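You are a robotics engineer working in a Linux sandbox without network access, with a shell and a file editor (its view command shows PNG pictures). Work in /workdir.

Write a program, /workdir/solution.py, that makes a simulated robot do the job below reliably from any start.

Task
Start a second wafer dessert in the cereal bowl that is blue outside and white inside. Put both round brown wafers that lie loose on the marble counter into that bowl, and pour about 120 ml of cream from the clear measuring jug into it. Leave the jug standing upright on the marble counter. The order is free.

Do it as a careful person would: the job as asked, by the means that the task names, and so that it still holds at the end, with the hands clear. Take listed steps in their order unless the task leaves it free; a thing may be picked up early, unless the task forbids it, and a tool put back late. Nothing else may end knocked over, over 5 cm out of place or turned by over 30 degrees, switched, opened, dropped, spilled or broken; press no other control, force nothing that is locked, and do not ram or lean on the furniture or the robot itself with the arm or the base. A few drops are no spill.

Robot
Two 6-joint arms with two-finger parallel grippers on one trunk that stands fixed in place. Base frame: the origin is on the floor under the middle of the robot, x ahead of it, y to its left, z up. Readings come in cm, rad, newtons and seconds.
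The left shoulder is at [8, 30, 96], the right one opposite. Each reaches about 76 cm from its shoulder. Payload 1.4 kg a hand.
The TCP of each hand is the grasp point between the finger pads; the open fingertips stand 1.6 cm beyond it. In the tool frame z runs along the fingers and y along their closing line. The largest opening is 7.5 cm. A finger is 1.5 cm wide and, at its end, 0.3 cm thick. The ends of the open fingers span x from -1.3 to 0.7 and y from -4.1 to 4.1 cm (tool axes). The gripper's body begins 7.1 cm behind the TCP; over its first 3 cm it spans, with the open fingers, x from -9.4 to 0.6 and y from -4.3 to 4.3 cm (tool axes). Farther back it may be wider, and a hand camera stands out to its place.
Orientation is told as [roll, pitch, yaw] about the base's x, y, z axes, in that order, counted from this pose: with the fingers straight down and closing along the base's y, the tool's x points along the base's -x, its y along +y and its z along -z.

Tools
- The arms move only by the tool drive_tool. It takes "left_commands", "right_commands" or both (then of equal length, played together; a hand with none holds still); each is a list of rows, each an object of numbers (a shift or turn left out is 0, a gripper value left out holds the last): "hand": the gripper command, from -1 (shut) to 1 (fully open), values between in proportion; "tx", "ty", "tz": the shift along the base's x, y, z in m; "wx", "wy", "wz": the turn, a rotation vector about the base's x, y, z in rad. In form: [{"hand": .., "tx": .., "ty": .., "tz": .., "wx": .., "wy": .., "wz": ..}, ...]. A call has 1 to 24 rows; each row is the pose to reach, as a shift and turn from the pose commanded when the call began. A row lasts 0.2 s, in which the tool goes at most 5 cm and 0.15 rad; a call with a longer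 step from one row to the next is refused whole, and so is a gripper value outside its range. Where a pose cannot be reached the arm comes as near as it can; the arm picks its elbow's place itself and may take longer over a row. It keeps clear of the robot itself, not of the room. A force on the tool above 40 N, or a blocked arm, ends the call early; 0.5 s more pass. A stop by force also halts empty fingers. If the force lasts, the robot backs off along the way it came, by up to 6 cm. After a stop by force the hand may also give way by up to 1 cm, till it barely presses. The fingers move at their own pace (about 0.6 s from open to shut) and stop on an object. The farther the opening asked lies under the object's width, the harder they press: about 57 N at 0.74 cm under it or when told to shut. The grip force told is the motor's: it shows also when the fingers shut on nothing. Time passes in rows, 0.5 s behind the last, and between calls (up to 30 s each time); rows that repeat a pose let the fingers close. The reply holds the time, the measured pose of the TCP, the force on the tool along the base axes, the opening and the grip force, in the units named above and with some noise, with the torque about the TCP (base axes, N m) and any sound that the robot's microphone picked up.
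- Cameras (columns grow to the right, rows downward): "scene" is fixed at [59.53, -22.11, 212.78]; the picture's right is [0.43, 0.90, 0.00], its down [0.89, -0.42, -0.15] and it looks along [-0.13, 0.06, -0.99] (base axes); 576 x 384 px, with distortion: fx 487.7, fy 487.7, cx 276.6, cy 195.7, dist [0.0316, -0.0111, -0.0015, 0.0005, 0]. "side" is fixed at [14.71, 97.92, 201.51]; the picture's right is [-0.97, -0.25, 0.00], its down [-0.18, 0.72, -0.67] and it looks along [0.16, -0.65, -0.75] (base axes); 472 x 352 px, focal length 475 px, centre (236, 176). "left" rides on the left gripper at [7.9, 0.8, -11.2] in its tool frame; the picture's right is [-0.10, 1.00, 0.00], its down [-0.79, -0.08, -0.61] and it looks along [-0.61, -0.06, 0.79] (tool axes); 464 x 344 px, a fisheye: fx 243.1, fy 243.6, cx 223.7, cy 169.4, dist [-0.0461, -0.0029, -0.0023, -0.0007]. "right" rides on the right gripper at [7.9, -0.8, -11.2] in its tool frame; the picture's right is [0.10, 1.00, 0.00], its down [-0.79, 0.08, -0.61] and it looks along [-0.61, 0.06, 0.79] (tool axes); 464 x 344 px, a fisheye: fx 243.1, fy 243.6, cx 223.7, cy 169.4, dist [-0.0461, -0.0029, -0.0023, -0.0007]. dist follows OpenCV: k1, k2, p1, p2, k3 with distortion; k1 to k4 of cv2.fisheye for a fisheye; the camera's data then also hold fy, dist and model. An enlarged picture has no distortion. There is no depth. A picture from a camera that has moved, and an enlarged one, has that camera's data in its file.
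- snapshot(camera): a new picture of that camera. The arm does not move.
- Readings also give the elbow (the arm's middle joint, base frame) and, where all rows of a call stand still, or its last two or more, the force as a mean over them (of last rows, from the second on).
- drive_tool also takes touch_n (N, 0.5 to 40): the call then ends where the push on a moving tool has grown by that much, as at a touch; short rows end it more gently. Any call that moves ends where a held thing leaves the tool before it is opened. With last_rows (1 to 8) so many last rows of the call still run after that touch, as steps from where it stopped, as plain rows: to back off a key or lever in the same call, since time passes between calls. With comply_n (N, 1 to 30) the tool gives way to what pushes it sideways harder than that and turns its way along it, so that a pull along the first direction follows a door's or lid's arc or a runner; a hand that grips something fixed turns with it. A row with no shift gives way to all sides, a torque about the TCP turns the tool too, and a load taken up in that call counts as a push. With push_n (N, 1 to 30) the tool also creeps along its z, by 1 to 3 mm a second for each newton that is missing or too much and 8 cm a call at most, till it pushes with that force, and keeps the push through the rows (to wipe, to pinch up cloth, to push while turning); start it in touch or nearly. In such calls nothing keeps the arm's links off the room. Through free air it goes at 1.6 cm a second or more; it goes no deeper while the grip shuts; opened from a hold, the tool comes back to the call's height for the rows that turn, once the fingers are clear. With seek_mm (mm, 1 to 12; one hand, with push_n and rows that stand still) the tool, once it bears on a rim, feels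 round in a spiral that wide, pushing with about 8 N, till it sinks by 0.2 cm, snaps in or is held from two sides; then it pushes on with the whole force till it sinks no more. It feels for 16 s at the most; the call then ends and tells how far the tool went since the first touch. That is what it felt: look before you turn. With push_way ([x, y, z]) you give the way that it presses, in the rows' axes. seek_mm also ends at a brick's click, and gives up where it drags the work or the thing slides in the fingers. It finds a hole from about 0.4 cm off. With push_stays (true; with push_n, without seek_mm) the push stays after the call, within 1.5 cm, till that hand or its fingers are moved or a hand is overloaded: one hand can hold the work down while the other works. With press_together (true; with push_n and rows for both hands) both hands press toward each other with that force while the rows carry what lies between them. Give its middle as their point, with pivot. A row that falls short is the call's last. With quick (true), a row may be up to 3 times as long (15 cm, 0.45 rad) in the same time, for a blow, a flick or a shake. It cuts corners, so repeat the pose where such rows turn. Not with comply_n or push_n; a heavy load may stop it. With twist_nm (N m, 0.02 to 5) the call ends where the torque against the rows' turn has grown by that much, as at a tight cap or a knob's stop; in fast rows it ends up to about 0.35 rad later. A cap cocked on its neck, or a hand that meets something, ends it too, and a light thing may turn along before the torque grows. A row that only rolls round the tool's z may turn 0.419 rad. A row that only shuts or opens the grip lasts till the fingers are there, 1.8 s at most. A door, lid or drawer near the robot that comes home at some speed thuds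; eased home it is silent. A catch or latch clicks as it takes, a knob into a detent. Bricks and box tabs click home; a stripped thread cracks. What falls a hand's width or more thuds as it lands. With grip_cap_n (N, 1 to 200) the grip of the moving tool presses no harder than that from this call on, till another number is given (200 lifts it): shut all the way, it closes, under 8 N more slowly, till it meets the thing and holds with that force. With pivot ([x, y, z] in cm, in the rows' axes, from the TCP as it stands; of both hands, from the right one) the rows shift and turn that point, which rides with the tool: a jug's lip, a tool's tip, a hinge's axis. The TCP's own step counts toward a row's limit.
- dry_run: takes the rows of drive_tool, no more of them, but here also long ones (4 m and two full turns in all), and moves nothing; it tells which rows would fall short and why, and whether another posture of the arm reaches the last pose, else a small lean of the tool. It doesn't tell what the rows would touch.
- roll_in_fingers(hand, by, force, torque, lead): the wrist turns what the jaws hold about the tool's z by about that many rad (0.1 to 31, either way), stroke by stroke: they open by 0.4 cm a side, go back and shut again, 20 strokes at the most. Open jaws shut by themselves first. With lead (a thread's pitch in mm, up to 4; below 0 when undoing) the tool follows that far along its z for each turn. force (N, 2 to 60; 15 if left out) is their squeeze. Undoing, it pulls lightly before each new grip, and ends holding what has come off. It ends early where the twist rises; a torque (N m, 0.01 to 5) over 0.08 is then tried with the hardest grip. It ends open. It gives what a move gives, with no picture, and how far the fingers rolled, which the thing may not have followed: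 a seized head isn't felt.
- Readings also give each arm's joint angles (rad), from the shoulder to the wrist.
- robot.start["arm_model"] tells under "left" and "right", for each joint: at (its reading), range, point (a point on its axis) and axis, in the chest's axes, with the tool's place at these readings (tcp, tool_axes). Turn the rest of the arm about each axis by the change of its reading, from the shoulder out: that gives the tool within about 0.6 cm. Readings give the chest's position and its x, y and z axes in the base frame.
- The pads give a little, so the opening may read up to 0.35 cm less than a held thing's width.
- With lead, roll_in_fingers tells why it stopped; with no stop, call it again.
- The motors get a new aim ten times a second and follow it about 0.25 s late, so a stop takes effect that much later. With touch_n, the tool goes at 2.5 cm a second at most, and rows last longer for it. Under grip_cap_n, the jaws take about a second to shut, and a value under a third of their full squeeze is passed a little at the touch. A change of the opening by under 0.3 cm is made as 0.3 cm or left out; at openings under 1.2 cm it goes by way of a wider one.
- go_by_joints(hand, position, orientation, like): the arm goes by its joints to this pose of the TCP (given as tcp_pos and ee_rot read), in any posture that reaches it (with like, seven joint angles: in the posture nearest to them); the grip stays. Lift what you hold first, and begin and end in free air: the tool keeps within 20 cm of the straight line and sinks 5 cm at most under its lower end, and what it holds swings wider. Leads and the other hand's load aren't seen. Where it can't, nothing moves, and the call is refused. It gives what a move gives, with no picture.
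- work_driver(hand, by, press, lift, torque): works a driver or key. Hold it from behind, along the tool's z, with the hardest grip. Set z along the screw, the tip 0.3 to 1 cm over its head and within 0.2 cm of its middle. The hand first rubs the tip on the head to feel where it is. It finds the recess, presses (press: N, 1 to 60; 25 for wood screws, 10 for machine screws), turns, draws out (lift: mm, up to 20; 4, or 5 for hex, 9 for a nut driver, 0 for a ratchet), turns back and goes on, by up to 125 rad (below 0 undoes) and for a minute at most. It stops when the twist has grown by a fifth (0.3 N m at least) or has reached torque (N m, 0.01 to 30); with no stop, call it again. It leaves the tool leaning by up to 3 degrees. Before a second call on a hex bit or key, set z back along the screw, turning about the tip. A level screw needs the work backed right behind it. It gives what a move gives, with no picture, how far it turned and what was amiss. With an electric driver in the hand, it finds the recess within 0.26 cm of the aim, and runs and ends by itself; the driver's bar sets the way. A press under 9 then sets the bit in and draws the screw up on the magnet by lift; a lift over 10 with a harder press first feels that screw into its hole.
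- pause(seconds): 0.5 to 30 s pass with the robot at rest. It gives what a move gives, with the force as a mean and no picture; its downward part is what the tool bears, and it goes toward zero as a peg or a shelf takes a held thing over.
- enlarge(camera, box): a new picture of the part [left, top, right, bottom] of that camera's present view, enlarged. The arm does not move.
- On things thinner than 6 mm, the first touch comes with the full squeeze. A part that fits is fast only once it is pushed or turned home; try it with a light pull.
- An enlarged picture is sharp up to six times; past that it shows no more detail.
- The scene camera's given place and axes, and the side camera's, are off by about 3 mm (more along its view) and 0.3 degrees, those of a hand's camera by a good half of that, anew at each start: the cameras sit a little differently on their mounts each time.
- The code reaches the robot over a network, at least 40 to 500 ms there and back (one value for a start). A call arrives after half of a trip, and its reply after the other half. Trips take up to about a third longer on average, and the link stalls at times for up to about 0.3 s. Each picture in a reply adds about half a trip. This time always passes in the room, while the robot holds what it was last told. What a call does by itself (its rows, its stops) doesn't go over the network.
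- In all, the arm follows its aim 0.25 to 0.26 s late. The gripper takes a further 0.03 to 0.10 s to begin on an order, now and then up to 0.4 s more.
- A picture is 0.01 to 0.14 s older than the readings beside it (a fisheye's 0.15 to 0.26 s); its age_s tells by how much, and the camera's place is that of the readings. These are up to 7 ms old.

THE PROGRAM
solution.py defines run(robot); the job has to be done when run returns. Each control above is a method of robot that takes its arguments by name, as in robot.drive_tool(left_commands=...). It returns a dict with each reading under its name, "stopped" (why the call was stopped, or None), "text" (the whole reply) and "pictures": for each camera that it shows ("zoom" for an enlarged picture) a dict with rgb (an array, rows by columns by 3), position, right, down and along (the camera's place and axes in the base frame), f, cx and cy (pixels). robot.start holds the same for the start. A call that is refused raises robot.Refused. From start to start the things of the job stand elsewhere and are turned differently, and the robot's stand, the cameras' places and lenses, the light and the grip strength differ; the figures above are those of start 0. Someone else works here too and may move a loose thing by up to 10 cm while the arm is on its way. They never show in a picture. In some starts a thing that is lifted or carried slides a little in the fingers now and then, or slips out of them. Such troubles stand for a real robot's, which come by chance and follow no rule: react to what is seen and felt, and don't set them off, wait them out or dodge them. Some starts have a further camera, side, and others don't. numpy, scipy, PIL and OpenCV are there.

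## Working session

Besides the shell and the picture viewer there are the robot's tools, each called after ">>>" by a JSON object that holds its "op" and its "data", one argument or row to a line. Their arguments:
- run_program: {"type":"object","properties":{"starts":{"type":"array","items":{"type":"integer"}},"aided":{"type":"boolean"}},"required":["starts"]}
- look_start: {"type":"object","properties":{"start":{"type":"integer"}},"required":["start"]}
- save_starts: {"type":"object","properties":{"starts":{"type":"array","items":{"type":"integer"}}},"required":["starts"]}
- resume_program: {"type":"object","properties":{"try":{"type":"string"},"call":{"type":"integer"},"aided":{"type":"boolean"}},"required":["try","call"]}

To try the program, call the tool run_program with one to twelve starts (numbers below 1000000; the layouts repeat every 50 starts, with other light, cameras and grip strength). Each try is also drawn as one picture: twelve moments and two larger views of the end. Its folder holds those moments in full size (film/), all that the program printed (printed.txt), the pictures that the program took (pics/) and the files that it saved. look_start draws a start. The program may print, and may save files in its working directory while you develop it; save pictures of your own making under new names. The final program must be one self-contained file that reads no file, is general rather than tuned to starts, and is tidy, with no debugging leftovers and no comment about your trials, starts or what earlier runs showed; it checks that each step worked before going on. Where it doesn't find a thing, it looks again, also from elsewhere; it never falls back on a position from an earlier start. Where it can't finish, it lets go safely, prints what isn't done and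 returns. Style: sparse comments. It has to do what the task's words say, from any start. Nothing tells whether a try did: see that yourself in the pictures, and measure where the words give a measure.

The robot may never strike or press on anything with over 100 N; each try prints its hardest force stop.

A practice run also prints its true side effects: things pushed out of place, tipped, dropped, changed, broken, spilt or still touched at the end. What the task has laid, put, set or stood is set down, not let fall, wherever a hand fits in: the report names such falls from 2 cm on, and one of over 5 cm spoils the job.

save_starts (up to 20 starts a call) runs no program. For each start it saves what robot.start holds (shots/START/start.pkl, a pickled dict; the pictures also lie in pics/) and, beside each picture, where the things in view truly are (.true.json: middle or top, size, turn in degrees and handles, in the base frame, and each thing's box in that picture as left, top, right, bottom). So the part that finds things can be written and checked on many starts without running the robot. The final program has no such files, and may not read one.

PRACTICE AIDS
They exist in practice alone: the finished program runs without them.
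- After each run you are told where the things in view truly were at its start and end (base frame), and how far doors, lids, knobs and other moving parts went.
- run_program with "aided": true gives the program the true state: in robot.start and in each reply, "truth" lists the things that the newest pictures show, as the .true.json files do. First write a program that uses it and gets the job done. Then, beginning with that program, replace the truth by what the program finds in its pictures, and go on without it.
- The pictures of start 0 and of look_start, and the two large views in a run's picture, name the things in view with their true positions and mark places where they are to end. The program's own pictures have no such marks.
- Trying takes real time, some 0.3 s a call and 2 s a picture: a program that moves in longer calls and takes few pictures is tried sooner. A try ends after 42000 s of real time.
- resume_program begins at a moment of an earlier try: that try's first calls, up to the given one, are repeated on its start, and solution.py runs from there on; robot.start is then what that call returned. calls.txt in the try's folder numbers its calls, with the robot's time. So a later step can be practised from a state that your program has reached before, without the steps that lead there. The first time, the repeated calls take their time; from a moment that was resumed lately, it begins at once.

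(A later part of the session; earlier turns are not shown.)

>>> {"op": "run_program", "data": {
  "starts": [239,236,289,266,256,264,279,255,257,254],
  "aided": true
}}

```text
start 239: the program ran to its end; ended at 329 s after 239 calls; force stops 0; side effects: box wafer on the floor; box wafer was dropped, not set down; picture: runs/048_start239/film.png
truly, at the start (base frame, cm): vanilla wafer middle [56.8, 24.9, 90.4], turned -20.0 degrees; cereal bowl middle [64.6, 0.2, 93.4], turned 114.0 degrees; vanilla wafer middle [49.7, -7.9, 90.4], turned 173.0 degrees; measuring jug middle [62.6, -22.2, 97.2], turned -25.0 degrees; counter front top [61.0, -5.0, 90.0], turned -90.0 degrees; right dish cupboard door middle [52.4, -31.9, 51.1], turned to 0.0 degrees (shut 0.0, open 108.0); top utensil unit drawer middle [72.3, 53.0, 78.0], slid to 0.0 (shut 0.0, open 47.5); kitchen scale tare button middle [69.8, 59.9, 91.9], slid to -0.0 (shut 0.0, open 0.2)
truly, at the end (base frame, cm): vanilla wafer middle [64.9, -0.1, 93.0], turned -4.0 degrees; cereal bowl middle [63.7, 0.8, 93.4], turned 111.0 degrees; vanilla wafer middle [28.2, 38.5, 0.4], turned 158.0 degrees; measuring jug middle [63.3, -22.4, 97.2], turned -47.0 degrees; counter front top [61.0, -5.0, 90.0], turned -90.0 degrees
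truly, parts that move: right dish cupboard door turns from 0 (shut) to 108 (open) degrees: 0 at the start, 0 to 0 on the way, 0 at the end; top utensil unit drawer slides from 0 (shut) to 475 (open) mm: 0 at the start, 0 to 0 on the way, 0 at the end; kitchen scale tare button slides from 0 (shut) to 2 (open) mm: -0 at the start, -0 to -0 on the way, -0 at the end; second utensil unit drawer slides from 0 (shut) to 475 (open) mm: 0 at the start, 0 to 0 on the way, 0 at the end; left dish cupboard door turns from 0 (shut) to 108 (open) degrees: 0 at the start, 0 to 0 on the way, 0 at the end; stand mixer beater turns from 0 (shut) to 180 (open) degrees: 0 at the start, 0 to 0 on the way, 0 at the end
A step failed: the left hand doesn't get to its place.
A step failed: the move stopped in row 12 (left hand): the arm was blocked (hand on something outside).
Not done: only 1 of the two wafers got into the bowl.

start 236: the program ran to its end; ended at 285 s after 224 calls; force stops 0; side effects: none; picture: runs/048_start236/film.png
truly, at the start (base frame, cm): vanilla wafer middle [52.5, 19.3, 90.4], turned -74.0 degrees; cereal bowl middle [48.0, 1.2, 93.4], turned 110.0 degrees; vanilla wafer middle [43.5, -11.7, 90.4], turned -100.0 degrees; measuring jug middle [54.7, -31.7, 97.2], turned 179.0 degrees; counter front top [51.0, -10.0, 90.0], turned -90.0 degrees; top utensil unit drawer middle [62.3, 48.0, 78.0], slid to 0.0 (shut 0.0, open 47.5); kitchen scale tare button middle [59.8, 54.9, 91.9], slid to -0.0 (shut 0.0, open 0.2); right dish cupboard door middle [42.4, -36.9, 51.1], turned to 0.0 degrees (shut 0.0, open 108.0); second utensil unit drawer middle [62.3, 48.0, 63.6], slid to 0.0 (shut 0.0, open 47.5)
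truly, at the end (base frame, cm): vanilla wafer middle [47.6, 4.9, 92.9], turned 23.0 degrees; cereal bowl middle [48.0, 1.2, 93.4], turned 109.0 degrees; vanilla wafer middle [50.2, 4.3, 92.9], turned -88.0 degrees; measuring jug middle [54.5, -32.3, 97.2], turned -154.0 degrees; counter front top [51.0, -10.0, 90.0], turned -90.0 degrees; kitchen scale tare button middle [59.8, 54.9, 91.9], slid to -0.0 (shut 0.0, open 0.2)
truly, parts that move: top utensil unit drawer slides from 0 (shut) to 475 (open) mm: 0 at the start, 0 to 0 on the way, 0 at the end; kitchen scale tare button slides from 0 (shut) to 2 (open) mm: -0 at the start, -0 to -0 on the way, -0 at the end; right dish cupboard door turns from 0 (shut) to 108 (open) degrees: 0 at the start, 0 to 0 on the way, 0 at the end; second utensil unit drawer slides from 0 (shut) to 475 (open) mm: 0 at the start, 0 to 0 on the way, 0 at the end; left dish cupboard door turns from 0 (shut) to 108 (open) degrees: 0 at the start, 0 to 0 on the way, 0 at the end; stand mixer beater turns from 0 (shut) to 180 (open) degrees: 0 at the start, 0 to 0 on the way, 0 at the end; stand mixer head turns from 0 (shut) to 50 (open) degrees: -0 at the start, -0 to -0 on the way, -0 at the end
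A step failed: the wafer isn't pinched at its middle.
A step failed: the move stopped in row 4 (left hand): the held thing left the tool.

start 289: the program ran to its end; ended at 534 s after 290 calls; force stops 0; side effects: box wafer on the floor; box wafer was dropped, not set down; picture: runs/048_start289/film.png
truly, at the start (base frame, cm): vanilla wafer middle [56.8, 24.9, 90.4], turned -20.0 degrees; cereal bowl middle [64.6, 0.2, 93.4], turned 114.0 degrees; vanilla wafer middle [49.7, -7.9, 90.4], turned 173.0 degrees; measuring jug middle [62.6, -22.2, 97.2], turned -25.0 degrees; counter front top [61.0, -5.0, 90.0], turned -90.0 degrees; right dish cupboard door middle [52.4, -31.9, 51.1], turned to 0.0 degrees (shut 0.0, open 108.0); top utensil unit drawer middle [72.3, 53.0, 78.0], slid to 0.0 (shut 0.0, open 47.5); kitchen scale tare button middle [69.8, 59.9, 91.9], slid to -0.0 (shut 0.0, open 0.2)
truly, at the end (base frame, cm): vanilla wafer middle [63.8, 1.7, 92.7], turned -139.0 degrees; cereal bowl middle [64.6, 0.2, 93.4], turned 114.0 degrees; vanilla wafer middle [40.8, 13.6, 0.4], turned 15.0 degrees; measuring jug middle [62.3, -22.2, 97.2], turned -44.0 degrees; counter front top [61.0, -5.0, 90.0], turned -90.0 degrees
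truly, parts that move: right dish cupboard door turns from 0 (shut) to 108 (open) degrees: 0 at the start, 0 to 0 on the way, 0 at the end; top utensil unit drawer slides from 0 (shut) to 475 (open) mm: 0 at the start, 0 to 0 on the way, 0 at the end; kitchen scale tare button slides from 0 (shut) to 2 (open) mm: -0 at the start, -0 to -0 on the way, -0 at the end; left dish cupboard door turns from 0 (shut) to 108 (open) degrees: 0 at the start, 0 to 0 on the way, 0 at the end; second utensil unit drawer slides from 0 (shut) to 475 (open) mm: 0 at the start, 0 to 0 on the way, 0 at the end; stand mixer beater turns from 0 (shut) to 180 (open) degrees: 0 at the start, 0 to 0 on the way, 0 at the end
A step failed: the wafer isn't pinched at its middle.
A step failed: the move stopped in row 7 (left hand): the held thing left the tool.
A step failed: the wafer isn't pinched at its middle.
A step failed: the move stopped in row 2 (left hand): the arm was blocked.
A step failed: the move stopped in row 9 (left hand): the arm was blocked (hand on something outside).
A step failed: the move stopped in row 5 (left hand): the held thing left the tool.
Not done: only 1 of the two wafers got into the bowl.

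start 266: the program ran to its end; ended at 257 s after 209 calls; force stops 0; side effects: none; picture: runs/048_start266/film.png
truly, at the start (base frame, cm): vanilla wafer middle [63.1, 21.9, 90.4], turned -151.0 degrees; cereal bowl middle [68.1, -0.3, 93.4], turned -104.0 degrees; vanilla wafer middle [52.1, -6.5, 90.4], turned 48.0 degrees; measuring jug middle [58.7, -26.8, 97.2], turned 47.0 degrees; counter front top [61.0, -5.0, 90.0], turned -90.0 degrees; top utensil unit drawer middle [72.3, 53.0, 78.0], slid to 0.0 (shut 0.0, open 47.5); kitchen scale tare button middle [69.8, 59.9, 91.9], slid to -0.0 (shut 0.0, open 0.2); right dish cupboard door middle [52.4, -31.9, 51.1], turned to 0.0 degrees (shut 0.0, open 108.0)
truly, at the end (base frame, cm): vanilla wafer middle [68.3, 3.6, 93.0], turned 118.0 degrees; cereal bowl middle [68.1, -0.3, 93.4], turned -104.0 degrees; vanilla wafer middle [70.8, 2.4, 93.0], turned 37.0 degrees; measuring jug middle [59.1, -29.4, 97.2], turned -36.0 degrees; counter front top [61.0, -5.0, 90.0], turned -90.0 degrees
truly, parts that move: top utensil unit drawer slides from 0 (shut) to 475 (open) mm: 0 at the start, 0 to 0 on the way, 0 at the end; kitchen scale tare button slides from 0 (shut) to 2 (open) mm: -0 at the start, -0 to -0 on the way, -0 at the end; right dish cupboard door turns from 0 (shut) to 108 (open) degrees: 0 at the start, 0 to 0 on the way, 0 at the end; left dish cupboard door turns from 0 (shut) to 108 (open) degrees: 0 at the start, 0 to 0 on the way, 0 at the end; second utensil unit drawer slides from 0 (shut) to 475 (open) mm: 0 at the start, 0 to 0 on the way, 0 at the end; stand mixer beater turns from 0 (shut) to 180 (open) degrees: 0 at the start, 0 to 0 on the way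, 0 at the end; stand mixer head turns from 0 (shut) to 50 (open) degrees: -0 at the start, -0 to -0 on the way, -0 at the end

start 256: the program ran to its end; ended at 273 s after 218 calls; force stops 0; side effects: none; picture: runs/048_start256/film.png
truly, at the start (base frame, cm): vanilla wafer middle [55.4, 25.6, 90.4], turned -29.0 degrees; cereal bowl middle [69.3, 9.8, 93.4], turned 87.0 degrees; vanilla wafer middle [50.7, 4.8, 90.4], turned -114.0 degrees; measuring jug middle [59.6, -9.8, 97.2], turned 77.0 degrees; counter front top [61.0, 5.0, 90.0], turned -90.0 degrees; right dish cupboard door middle [52.4, -21.9, 51.1], turned to 0.0 degrees (shut 0.0, open 108.0); left dish cupboard door middle [52.4, 17.9, 51.1], turned to 0.0 degrees (shut 0.0, open 108.0)
truly, at the end (base frame, cm): vanilla wafer middle [70.8, 9.0, 92.9], turned -10.0 degrees; cereal bowl middle [69.3, 9.8, 93.4], turned 87.0 degrees; vanilla wafer middle [67.6, 10.5, 92.9], turned -49.0 degrees; measuring jug middle [56.1, -11.4, 97.2], turned 173.0 degrees; counter front top [61.0, 5.0, 90.0], turned -90.0 degrees
truly, parts that move: right dish cupboard door turns from 0 (shut) to 108 (open) degrees: 0 at the start, 0 to 0 on the way, 0 at the end; left dish cupboard door turns from 0 (shut) to 108 (open) degrees: 0 at the start, 0 to 0 on the way, 0 at the end; top utensil unit drawer slides from 0 (shut) to 475 (open) mm: 0 at the start, 0 to 0 on the way, 0 at the end; stand mixer beater turns from 0 (shut) to 180 (open) degrees: 0 at the start, 0 to 0 on the way, 0 at the end

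start 264: the program ran to its end; ended at 236 s after 197 calls; force stops 0; side effects: none; picture: runs/048_start264/film.png
truly, at the start (base frame, cm): vanilla wafer middle [72.8, 21.6, 90.4], turned -19.0 degrees; cereal bowl middle [66.3, 4.3, 93.4], turned -28.0 degrees; vanilla wafer middle [52.8, -1.3, 90.4], turned 134.0 degrees; measuring jug middle [58.9, -22.9, 97.2], turned -176.0 degrees; counter front top [61.0, -5.0, 90.0], turned -90.0 degrees; right dish cupboard door middle [52.4, -31.9, 51.1], turned to 0.0 degrees (shut 0.0, open 108.0); top utensil unit drawer middle [72.3, 53.0, 78.0], slid to 0.0 (shut 0.0, open 47.5); kitchen scale tare button middle [69.8, 59.9, 91.9], slid to -0.0 (shut 0.0, open 0.2)
truly, at the end (base frame, cm): vanilla wafer middle [72.8, 21.6, 90.4], turned -19.0 degrees; cereal bowl middle [68.0, -1.5, 93.4], turned -28.0 degrees; vanilla wafer middle [69.7, -2.0, 93.0], turned 164.0 degrees; measuring jug middle [59.1, -23.4, 97.2], turned -138.0 degrees; counter front top [61.0, -5.0, 90.0], turned -90.0 degrees
truly, parts that move: right dish cupboard door turns from 0 (shut) to 108 (open) degrees: 0 at the start, 0 to 0 on the way, 0 at the end; top utensil unit drawer slides from 0 (shut) to 475 (open) mm: 0 at the start, 0 to 0 on the way, 0 at the end; kitchen scale tare button slides from 0 (shut) to 2 (open) mm: -0 at the start, -0 to -0 on the way, -0 at the end; left dish cupboard door turns from 0 (shut) to 108 (open) degrees: 0 at the start, 0 to 0 on the way, 0 at the end; stand mixer beater turns from 0 (shut) to 180 (open) degrees: 0 at the start, 0 to 0 on the way, 0 at the end
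A step failed: no hand reaches the wafer.
A step failed: no hand reaches the wafer.
A step failed: no hand reaches the wafer.
A step failed: no hand reaches the wafer.
A step failed: no hand reaches the wafer.
Not done: only 1 of the two wafers got into the bowl.

start 279: the program ran to its end; ended at 247 s after 206 calls; force stops 0; side effects: none; picture: runs/048_start279/film.png
truly, at the start (base frame, cm): vanilla wafer middle [69.3, 21.0, 90.4], turned -14.0 degrees; cereal bowl middle [66.8, 2.4, 93.4], turned -77.0 degrees; vanilla wafer middle [51.6, -1.3, 90.4], turned 156.0 degrees; measuring jug middle [60.3, -23.0, 97.2], turned 173.0 degrees; counter front top [61.0, -5.0, 90.0], turned -90.0 degrees; right dish cupboard door middle [52.4, -31.9, 51.1], turned to 0.0 degrees (shut 0.0, open 108.0); top utensil unit drawer middle [72.3, 53.0, 78.0], slid to 0.0 (shut 0.0, open 47.5); kitchen scale tare button middle [69.8, 59.9, 91.9], slid to -0.0 (shut 0.0, open 0.2)
truly, at the end (base frame, cm): vanilla wafer middle [65.5, 2.7, 93.0], turned -7.0 degrees; cereal bowl middle [66.8, 2.4, 93.4], turned -77.0 degrees; vanilla wafer middle [68.7, 1.8, 93.0], turned -166.0 degrees; measuring jug middle [59.7, -23.8, 97.2], turned -136.0 degrees; counter front top [61.0, -5.0, 90.0], turned -90.0 degrees
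truly, parts that move: right dish cupboard door turns from 0 (shut) to 108 (open) degrees: 0 at the start, 0 to 0 on the way, 0 at the end; top utensil unit drawer slides from 0 (shut) to 475 (open) mm: 0 at the start, 0 to 0 on the way, 0 at the end; kitchen scale tare button slides from 0 (shut) to 2 (open) mm: -0 at the start, -0 to -0 on the way, -0 at the end; left dish cupboard door turns from 0 (shut) to 108 (open) degrees: 0 at the start, 0 to 0 on the way, 0 at the end; stand mixer beater turns from 0 (shut) to 180 (open) degrees: 0 at the start, 0 to 0 on the way, 0 at the end

start 255: the program ran to its end; ended at 234 s after 207 calls; force stops 0; side effects: none; picture: runs/048_start255/film.png
truly, at the start (base frame, cm): vanilla wafer middle [49.1, 21.1, 90.4], turned -23.0 degrees; cereal bowl middle [44.5, -1.2, 93.4], turned -9.0 degrees; vanilla wafer middle [38.5, -16.3, 90.4], turned -134.0 degrees; measuring jug middle [50.7, -35.2, 97.2], turned 158.0 degrees; counter front top [46.0, -10.0, 90.0], turned -90.0 degrees; kitchen scale tare button middle [54.8, 54.9, 91.9], slid to -0.0 (shut 0.0, open 0.2); top utensil unit drawer middle [57.3, 48.0, 78.0], slid to 0.0 (shut 0.0, open 47.5); stemless glass middle [72.0, 39.0, 96.0], turned -92.0 degrees
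truly, at the end (base frame, cm): vanilla wafer middle [42.0, -0.7, 92.9], turned -1.0 degrees; cereal bowl middle [44.5, -1.2, 93.4], turned -9.0 degrees; vanilla wafer middle [45.8, 2.3, 92.9], turned -144.0 degrees; measuring jug middle [50.5, -36.9, 97.2], turned -151.0 degrees; counter front top [46.0, -10.0, 90.0], turned -90.0 degrees; kitchen scale tare button middle [54.8, 54.9, 91.9], slid to -0.0 (shut 0.0, open 0.2)
truly, parts that move: kitchen scale tare button slides from 0 (shut) to 2 (open) mm: -0 at the start, -0 to -0 on the way, -0 at the end; top utensil unit drawer slides from 0 (shut) to 475 (open) mm: 0 at the start, 0 to 0 on the way, 0 at the end; second utensil unit drawer slides from 0 (shut) to 475 (open) mm: 0 at the start, 0 to 0 on the way, 0 at the end; left dish cupboard door turns from 0 (shut) to 108 (open) degrees: 0 at the start, 0 to 0 on the way, 0 at the end; stand mixer beater turns from 0 (shut) to 180 (open) degrees: 0 at the start, 0 to 0 on the way, 0 at the end; stand mixer head turns from 0 (shut) to 50 (open) degrees: -0 at the start, -0 to -0 on the way, -0 at the end

start 257: the program ran to its end; ended at 321 s after 251 calls; force stops 0; side effects: none; picture: runs/048_start257/film.png
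truly, at the start (base frame, cm): vanilla wafer middle [54.5, 23.3, 90.4], turned -16.0 degrees; cereal bowl middle [66.4, 9.4, 93.4], turned 79.0 degrees; vanilla wafer middle [50.7, 6.5, 90.4], turned -9.0 degrees; measuring jug middle [62.2, -18.9, 97.2], turned 28.0 degrees; counter front top [61.0, 5.0, 90.0], turned -90.0 degrees; right dish cupboard door middle [52.4, -21.9, 51.1], turned to 0.0 degrees (shut 0.0, open 108.0); left dish cupboard door middle [52.4, 17.9, 51.1], turned to 0.0 degrees (shut 0.0, open 108.0)
truly, at the end (base frame, cm): vanilla wafer middle [68.5, 12.5, 93.0], turned -9.0 degrees; cereal bowl middle [66.4, 9.4, 93.4], turned 79.0 degrees; vanilla wafer middle [68.0, 8.7, 93.0], turned 59.0 degrees; measuring jug middle [61.3, -15.0, 97.2], turned -171.0 degrees; counter front top [61.0, 5.0, 90.0], turned -90.0 degrees
truly, parts that move: right dish cupboard door turns from 0 (shut) to 108 (open) degrees: 0 at the start, 0 to 0 on the way, 0 at the end; left dish cupboard door turns from 0 (shut) to 108 (open) degrees: 0 at the start, 0 to 0 on the way, 0 at the end; top utensil unit drawer slides from 0 (shut) to 475 (open) mm: 0 at the start, 0 to 0 on the way, 0 at the end; stand mixer beater turns from 0 (shut) to 180 (open) degrees: 0 at the start, 0 to 0 on the way, 0 at the end; stand mixer head turns from 0 (shut) to 50 (open) degrees: -0 at the start, -0 to -0 on the way, -0 at the end

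start 254: the program ran to its end; ended at 296 s after 182 calls; force stops 0; side effects: none; picture: runs/048_start254/film.png
truly, at the start (base frame, cm): vanilla wafer middle [57.2, 23.7, 90.4], turned 112.0 degrees; cereal bowl middle [66.7, 10.6, 93.4], turned 171.0 degrees; vanilla wafer middle [54.4, 3.5, 90.4], turned -171.0 degrees; measuring jug middle [56.4, -17.6, 97.2], turned 159.0 degrees; counter front top [61.0, 5.0, 90.0], turned -90.0 degrees; right dish cupboard door middle [52.4, -21.9, 51.1], turned to 0.0 degrees (shut 0.0, open 108.0); left dish cupboard door middle [52.4, 17.9, 51.1], turned to 0.0 degrees (shut 0.0, open 108.0)
truly, at the end (base frame, cm): vanilla wafer middle [67.4, 13.9, 92.9], turned 168.0 degrees; cereal bowl middle [66.7, 10.6, 93.4], turned 171.0 degrees; vanilla wafer middle [67.4, 9.3, 92.9], turned -10.0 degrees; measuring jug middle [57.4, -18.2, 97.2], turned -173.0 degrees; counter front top [61.0, 5.0, 90.0], turned -90.0 degrees
truly, parts that move: right dish cupboard door turns from 0 (shut) to 108 (open) degrees: 0 at the start, 0 to 0 on the way, 0 at the end; left dish cupboard door turns from 0 (shut) to 108 (open) degrees: 0 at the start, 0 to 0 on the way, 0 at the end
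A step failed: the move stopped in row 6 (left hand): the held thing left the tool.
A step failed: the move stopped in row 9 (left hand): the held thing left the tool.
```

```bash
cd /workdir; for s in 239 289; do echo == $s; grep -v "locate\|calm\|TRUE jug\|state\| grip \| J \| B \| P \| tilt [0-9.]* [0-9.]* lip\| go \|wafer_outline\|miss\|49.70 -7.90" runs/048_start$s/log.txt | awk '/pour plans/{exit} {print}' | cut -c1-175 | awk -v s=$s '(s==239 && NR<=52) || (s==289 && NR>14 && NR<=80)'; done
```

```text
== 239
#1 t2       TRUE wafer [56.80 24.90 90.40] yaw -20.00 tilt 0
#1 t2       TRUE bowl [64.60 0.20 93.40] yaw 114.00 tilt 0
#7 t8 survey [[57.  24.5 90. ] [50.  -8.5 90. ]] 0.00
#7 t8 plan [[0.70 left -50.00 35.00]]
#16 t27 shut 2.76 4.5
#17 t29       TRUE wafer [55.30 25.20 93.30] yaw -20.00 tilt 5
#18 t32       TRUE wafer [62.80 -0.20 102.80] yaw 2.00 tilt 29
#19 t32 sight bowl_from_aside [64.55  1.29 87.89] [-0.22  1.66 -2.11] [ 3.05  4.48 -0.  ] [0.93 1.   0.82]
#20 t34       TRUE wafer [63.10 0.10 99.30] yaw 1.00 tilt 23
#21 t35       TRUE wafer [63.50 0.60 99.30] yaw 1.00 tilt 22
#22 t35 sight bowl_from_aside [64.9   1.38 88.08] [0.35 0.09 0.18] [ 0.19  0.04 -0.  ] [0.93 1.   0.78]
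#23 t37       TRUE wafer [67.20 -1.30 99.70] yaw 2.00 tilt 26
#24 t38       TRUE wafer [66.90 -1.10 101.60] yaw 3.00 tilt 31
#25 t39       TRUE wafer [65.70 -0.40 97.10] yaw 2.00 tilt 25
#26 t40       TRUE wafer [65.20 -0.10 92.90] yaw 1.00 tilt 21
#27 t42       TRUE wafer [65.70 -0.40 92.20] yaw 1.00 tilt 21
#27 t42 low [ 0.01  0.09 -1.59] 2.76 [ 2.47 -1.42  3.75] 54.47
#28 t43       TRUE wafer [65.70 -0.40 91.40] yaw -2.00 tilt 2
#28 t43       TRUE bowl [64.30 0.40 93.50] yaw 112.00 tilt 2
#29 t44       TRUE wafer [65.60 -0.30 91.20] yaw -1.00 tilt 0
#29 t44       TRUE bowl [64.20 0.50 93.40] yaw 113.00 tilt 0
#29 t44 out [-0.45  0.19  0.48]
#30 t46 out [ 0.65 -0.34 -0.22]
#31 t52       TRUE wafer [65.30 -0.10 91.20] yaw -3.00 tilt 0
#34 t52 survey [[50.  -8.5 90. ]] 1.05
#34 t52 plan [[0.56 left -40.00 35.00] [0.56 right -20.00 35.00]]
#48 t80 shut 2.76 3.6
#49 t82       TRUE wafer [48.50 -6.80 92.80] yaw 173.00 tilt 3
#50 t84       TRUE wafer [60.80 0.50 101.00] yaw -175.00 tilt 22
#51 t84 sight bowl_from_aside [64.29  1.84 88.5 ] [ 0.14  1.68 -1.5 ] [ 2.83  3.88 -0.  ] [0.93 1.   0.98]
#52 t86       TRUE wafer [62.50 1.40 102.60] yaw -176.00 tilt 21
#53 t87       TRUE wafer [62.00 1.60 99.80] yaw -176.00 tilt 18
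#54 t87 sight bowl_from_aside [64.2   1.88 88.26] [-0.09  0.04 -0.23] [0.25 0.7  0.  ] [0.97 1.   0.93]
#55 t89       TRUE wafer [64.70 0.40 97.60] yaw -176.00 tilt 21
#56 t90       TRUE wafer [65.30 -0.10 91.20] yaw -3.00 tilt 0
#56 t90       TRUE wafer [64.90 0.30 97.20] yaw -175.00 tilt 22
#57 t91       TRUE wafer [64.10 0.70 97.10] yaw -175.00 tilt 21
#58 t92 TEXT 3  left hand out of reach, approached as far as the arm can: row 3 (row 3: the arm is stretched; short by 0.9 cm and 0.0 rad)
#58 t92       TRUE wafer [64.40 0.50 97.50] yaw -176.00 tilt 19
#58 t92 out [-0.36  0.11 -0.29]
#59 t94       TRUE wafer [64.90 -0.10 91.30] yaw -4.00 tilt 1
#59 t94       TRUE wafer [60.40 2.50 94.50] yaw -176.00 tilt 13
#59 t94       TRUE bowl [63.60 0.80 93.40] yaw 111.00 tilt 1
#60 t95       TRUE wafer [60.50 2.40 95.80] yaw -176.00 tilt 11
#61 t96       TRUE wafer [62.00 1.70 99.30] yaw -176.00 tilt 17
#61 t96 out [ 0.24 -0.13 -0.11]
#62 t98       TRUE wafer [46.80 -5.60 92.40] yaw 173.00 tilt 2
#63 t102       TRUE wafer [49.20 -7.80 90.40] yaw 173.00 tilt 0
#65 t104 PRINT A step failed: the left hand doesn't get to its place.
#69 t110 survey [[49.5 -8.  90. ]] 1.05
#69 t110 plan [[1.99 left -50.00 35.00] [0.87 right -20.00 35.00]]
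#82 t140 shut 2.70 6.4
== 289
#52 t109       TRUE wafer [62.70 0.80 99.50] yaw 0.00 tilt 18
#53 t110       TRUE wafer [62.00 1.20 97.80] yaw 0.00 tilt 16
#54 t112       TRUE wafer [62.30 1.10 99.50] yaw 0.00 tilt 17
#55 t112       TRUE wafer [62.10 1.20 99.00] yaw 0.00 tilt 17
#55 t112 sight bowl_from_aside [64.99  1.19 88.08] [ 0.61 -0.14  0.32] [0.15 0.45 0.  ] [0.97 1.   0.98]
#56 t115 TEXT 6  left hand out of reach, approached as far as the arm can: row 6 (row 6: the arm is stretched; short by 1.0 cm and 0.0 rad)
#56 t115       TRUE wafer [65.80 -0.70 98.60] yaw 0.00 tilt 21
#57 t116 TEXT 4  left hand out of reach, approached as far as the arm can: row 2 (row 2: the arm is stretched; short by 0.8 cm and 0.017 rad)
#57 t116       TRUE wafer [64.90 -0.20 93.40] yaw 0.00 tilt 14
#58 t117 TEXT 8  left hand out of reach, approached as far as the arm can: row 2 (row 2: the arm is stretched; short by 1.0 cm and 0.017 rad)
#58 t117       TRUE wafer [65.20 -0.40 100.30] yaw 1.00 tilt 23
#59 t119 TEXT 3  left hand out of reach, approached as far as the arm can: row 1 (row 1: the arm is stretched; short by 0.6 cm and 0.0 rad)
#59 t119       TRUE wafer [65.30 -0.40 97.50] yaw 0.00 tilt 19
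#60 t120 TEXT 5  left hand out of reach, approached as far as the arm can: row 2 (row 2: the arm is stretched; short by 1.1 cm and 0.017 rad)
#60 t120       TRUE wafer [64.70 -0.10 98.80] yaw 0.00 tilt 20
#61 t121 TEXT 2  left hand out of reach, approached as far as the arm can: row 1 (row 1: the arm is stretched; short by 0.8 cm and 0.0 rad)
#61 t121       TRUE wafer [65.00 -0.20 97.60] yaw 3.00 tilt 18
#62 t122 TEXT 1  left hand out of reach, approached as far as the arm can: row 1 (row 1: the arm is stretched; short by 0.4 cm and 0.035 rad)
#62 t122       TRUE wafer [65.50 -0.40 99.10] yaw 4.00 tilt 19
#63 t125 TEXT 17 stopped stopped in row 7 (left hand): the held thing left the tool; the commanded pose is now the measured one
#63 t125       TRUE wafer [63.30 -1.10 91.20] yaw -134.00 tilt 180
#63 t125 PRINT A step failed: the move stopped in row 7 (left hand): the held thing left the tool.
#67 t130 survey [[49.5 -7.5 90. ]] 1.03
#67 t130 plan [[2.46 left -60.00 35.00] [1.41 right 10.00 35.00]]
#80 t167 shut 3.73 4.4
#86 t174 trim [0.11 0.18 0.07] 0.05
#88 t178 PRINT A step failed: the wafer isn't pinched at its middle.
#92 t184 survey [[49.5 -7.5 90. ]] 1.03
#92 t184 plan [[2.77 left -50.00 35.00] [2.17 right 70.00 35.00]]
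#106 t218       TRUE wafer [49.20 -8.40 90.40] yaw 175.00 tilt 0
#106 t218 shut 2.70 6.7
#107 t221       TRUE wafer [48.80 -6.90 92.70] yaw 177.00 tilt 3
#108 t224       TRUE wafer [61.00 1.20 99.90] yaw -163.00 tilt 20
#109 t224       TRUE wafer [61.40 0.90 101.30] yaw -162.00 tilt 22
#109 t224 sight bowl_from_aside [65.07  1.14 88.51] [ 0.57  0.71 -1.49] [2.61 3.67 0.  ] [0.97 1.   0.89]
#110 t226       TRUE wafer [64.10 0.40 103.60] yaw -161.00 tilt 23
#111 t226       TRUE wafer [64.10 0.40 103.00] yaw -162.00 tilt 22
#111 t226 sight bowl_from_aside [64.44  0.46 87.35] [-0.63 -0.69 -1.16] [-0.56  0.74 -0.  ] [0.37 0.53 0.14]
#112 t229       TRUE wafer [63.30 -1.10 91.20] yaw -134.00 tilt 180
#112 t229       TRUE wafer [47.30 -4.70 101.00] yaw 172.00 tilt 8
#113 t229       TRUE wafer [47.30 -4.80 101.30] yaw 172.00 tilt 8
#115 t235       TRUE wafer [59.60 1.40 97.70] yaw -169.00 tilt 12
#116 t235       TRUE wafer [60.20 1.10 98.90] yaw -169.00 tilt 14
#116 t235 sight bowl_from_aside [66.44  0.64 92.26] [1.93 0.21 2.26] [ 2.22 -0.2   0.  ] [0.37 0.6  0.87]
#117 t238 TEXT 3  left hand out of reach, approached as far as the arm can: row 3 (row 3: the arm is stretched; short by 0.7 cm and 0.0 rad)
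#117 t238       TRUE wafer [64.40 -0.30 106.00] yaw -167.00 tilt 20
#118 t239 TEXT 2 stopped left hand out of reach, approached as far as the arm can: row 2 (row 2: the arm is stretched; short by 1.1 cm and 0.017 rad) | stops so far: 1 | stopp
#118 t239       TRUE wafer [64.10 -0.10 108.00] yaw -166.00 tilt 23
#119 t243       TRUE wafer [63.30 -1.10 91.20] yaw -134.00 tilt 180
#119 t243       TRUE wafer [47.40 -5.10 94.20] yaw 172.00 tilt 10
#120 t244       TRUE wafer [47.90 -6.20 90.70] yaw 170.00 tilt 7
#121 t246       TRUE wafer [49.80 -8.00 90.80] yaw 170.00 tilt 10
#122 t247       TRUE wafer [49.80 -8.00 90.60] yaw 170.00 tilt 8
#123 t249       TRUE wafer [49.90 -8.00 90.40] yaw 170.00 tilt 0
#124 t251 PRINT A step failed: the move stopped in row 2 (left hand): the arm was blocked.
#128 t256 survey [[49.5 -7.5 90. ]] 1.02
#128 t256 plan [[4.01 left -40.00 35.00] [2.28 right -20.00 30.00]]
#141 t291       TRUE wafer [49.70 -8.30 90.40] yaw 169.00 tilt 0
#141 t291 shut 2.75 3.6
#142 t293       TRUE wafer [63.30 -1.10 91.20] yaw -134.00 tilt 180
#142 t293       TRUE wafer [48.70 -7.00 92.50] yaw 170.00 tilt 4
#143 t296       TRUE wafer [61.40 1.10 100.90] yaw -179.00 tilt 21
#144 t296       TRUE wafer [61.80 0.90 102.10] yaw -179.00 tilt 23
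#144 t296 sight bowl_from_aside [65.16  1.11 88.78] [ 0.64  0.67 -1.22] [ 2.59  3.48 -0.  ] [0.97 1.   0.98]
#145 t298       TRUE wafer [63.90 0.00 103.20] yaw -179.00 tilt 22
#146 t300       TRUE wafer [64.20 0.60 105.80] yaw -179.00 tilt 26
```

```bash
cd /workdir; ls; ls dev src; wc -l src/*.py; ls tries 2>/dev/null | tail -15
```

```text
dev
pics
runs
shots
solution.py
src
start0
dev:
b1.py
b2.py
b3.py
b4.py
b5.py
bare.py
base.py
bowl1.py
bowl2.py
bowls.pkl
build.sh
debug.py
e1.py
e2.py
e3.py
e4.py
e5.py
ed.py
f1.py
f2.py
f3.py
f4.py
f5.py
f6.py
g1.py
g2.py
g3.py
j3.py
jug1.py
jug2.py
k1.py
k2.py
k3.py
m1.png
m2.png
mont.py
o1.py
o1.txt
o2.txt
p1.py
p10.py
p11.py
p2.py
p3.py
p4.py
p5.py
p6.py
p7.py
p8.py
p9.py
pl.py
pp.sh
r1.py
reach.py
sheet.py
src_013
src_014
src_016
src_021
src_026
src_033
src_035
src_041
src_042
src_044
src_048
summ.py
t.py
vis.py
w1.py
w2.py
x1.py
x10.py
x11.py
x12.py
x13.py
x14.py
x15.py
x16.py
x17.py
x2.py
x3.py
x4.py
x5.py
x6.py
x7.py
x8.py
x9.py

src:
a_geom.py
b_things.py
c_arm.py
d_scene.py
e_wafer.py
f_jug.py
g_pour.py
h_job.py
  262 src/a_geom.py
  296 src/b_things.py
  256 src/c_arm.py
   94 src/d_scene.py
  191 src/e_wafer.py
  138 src/f_jug.py
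  310 src/g_pour.py
   70 src/h_job.py
 1617 total
```

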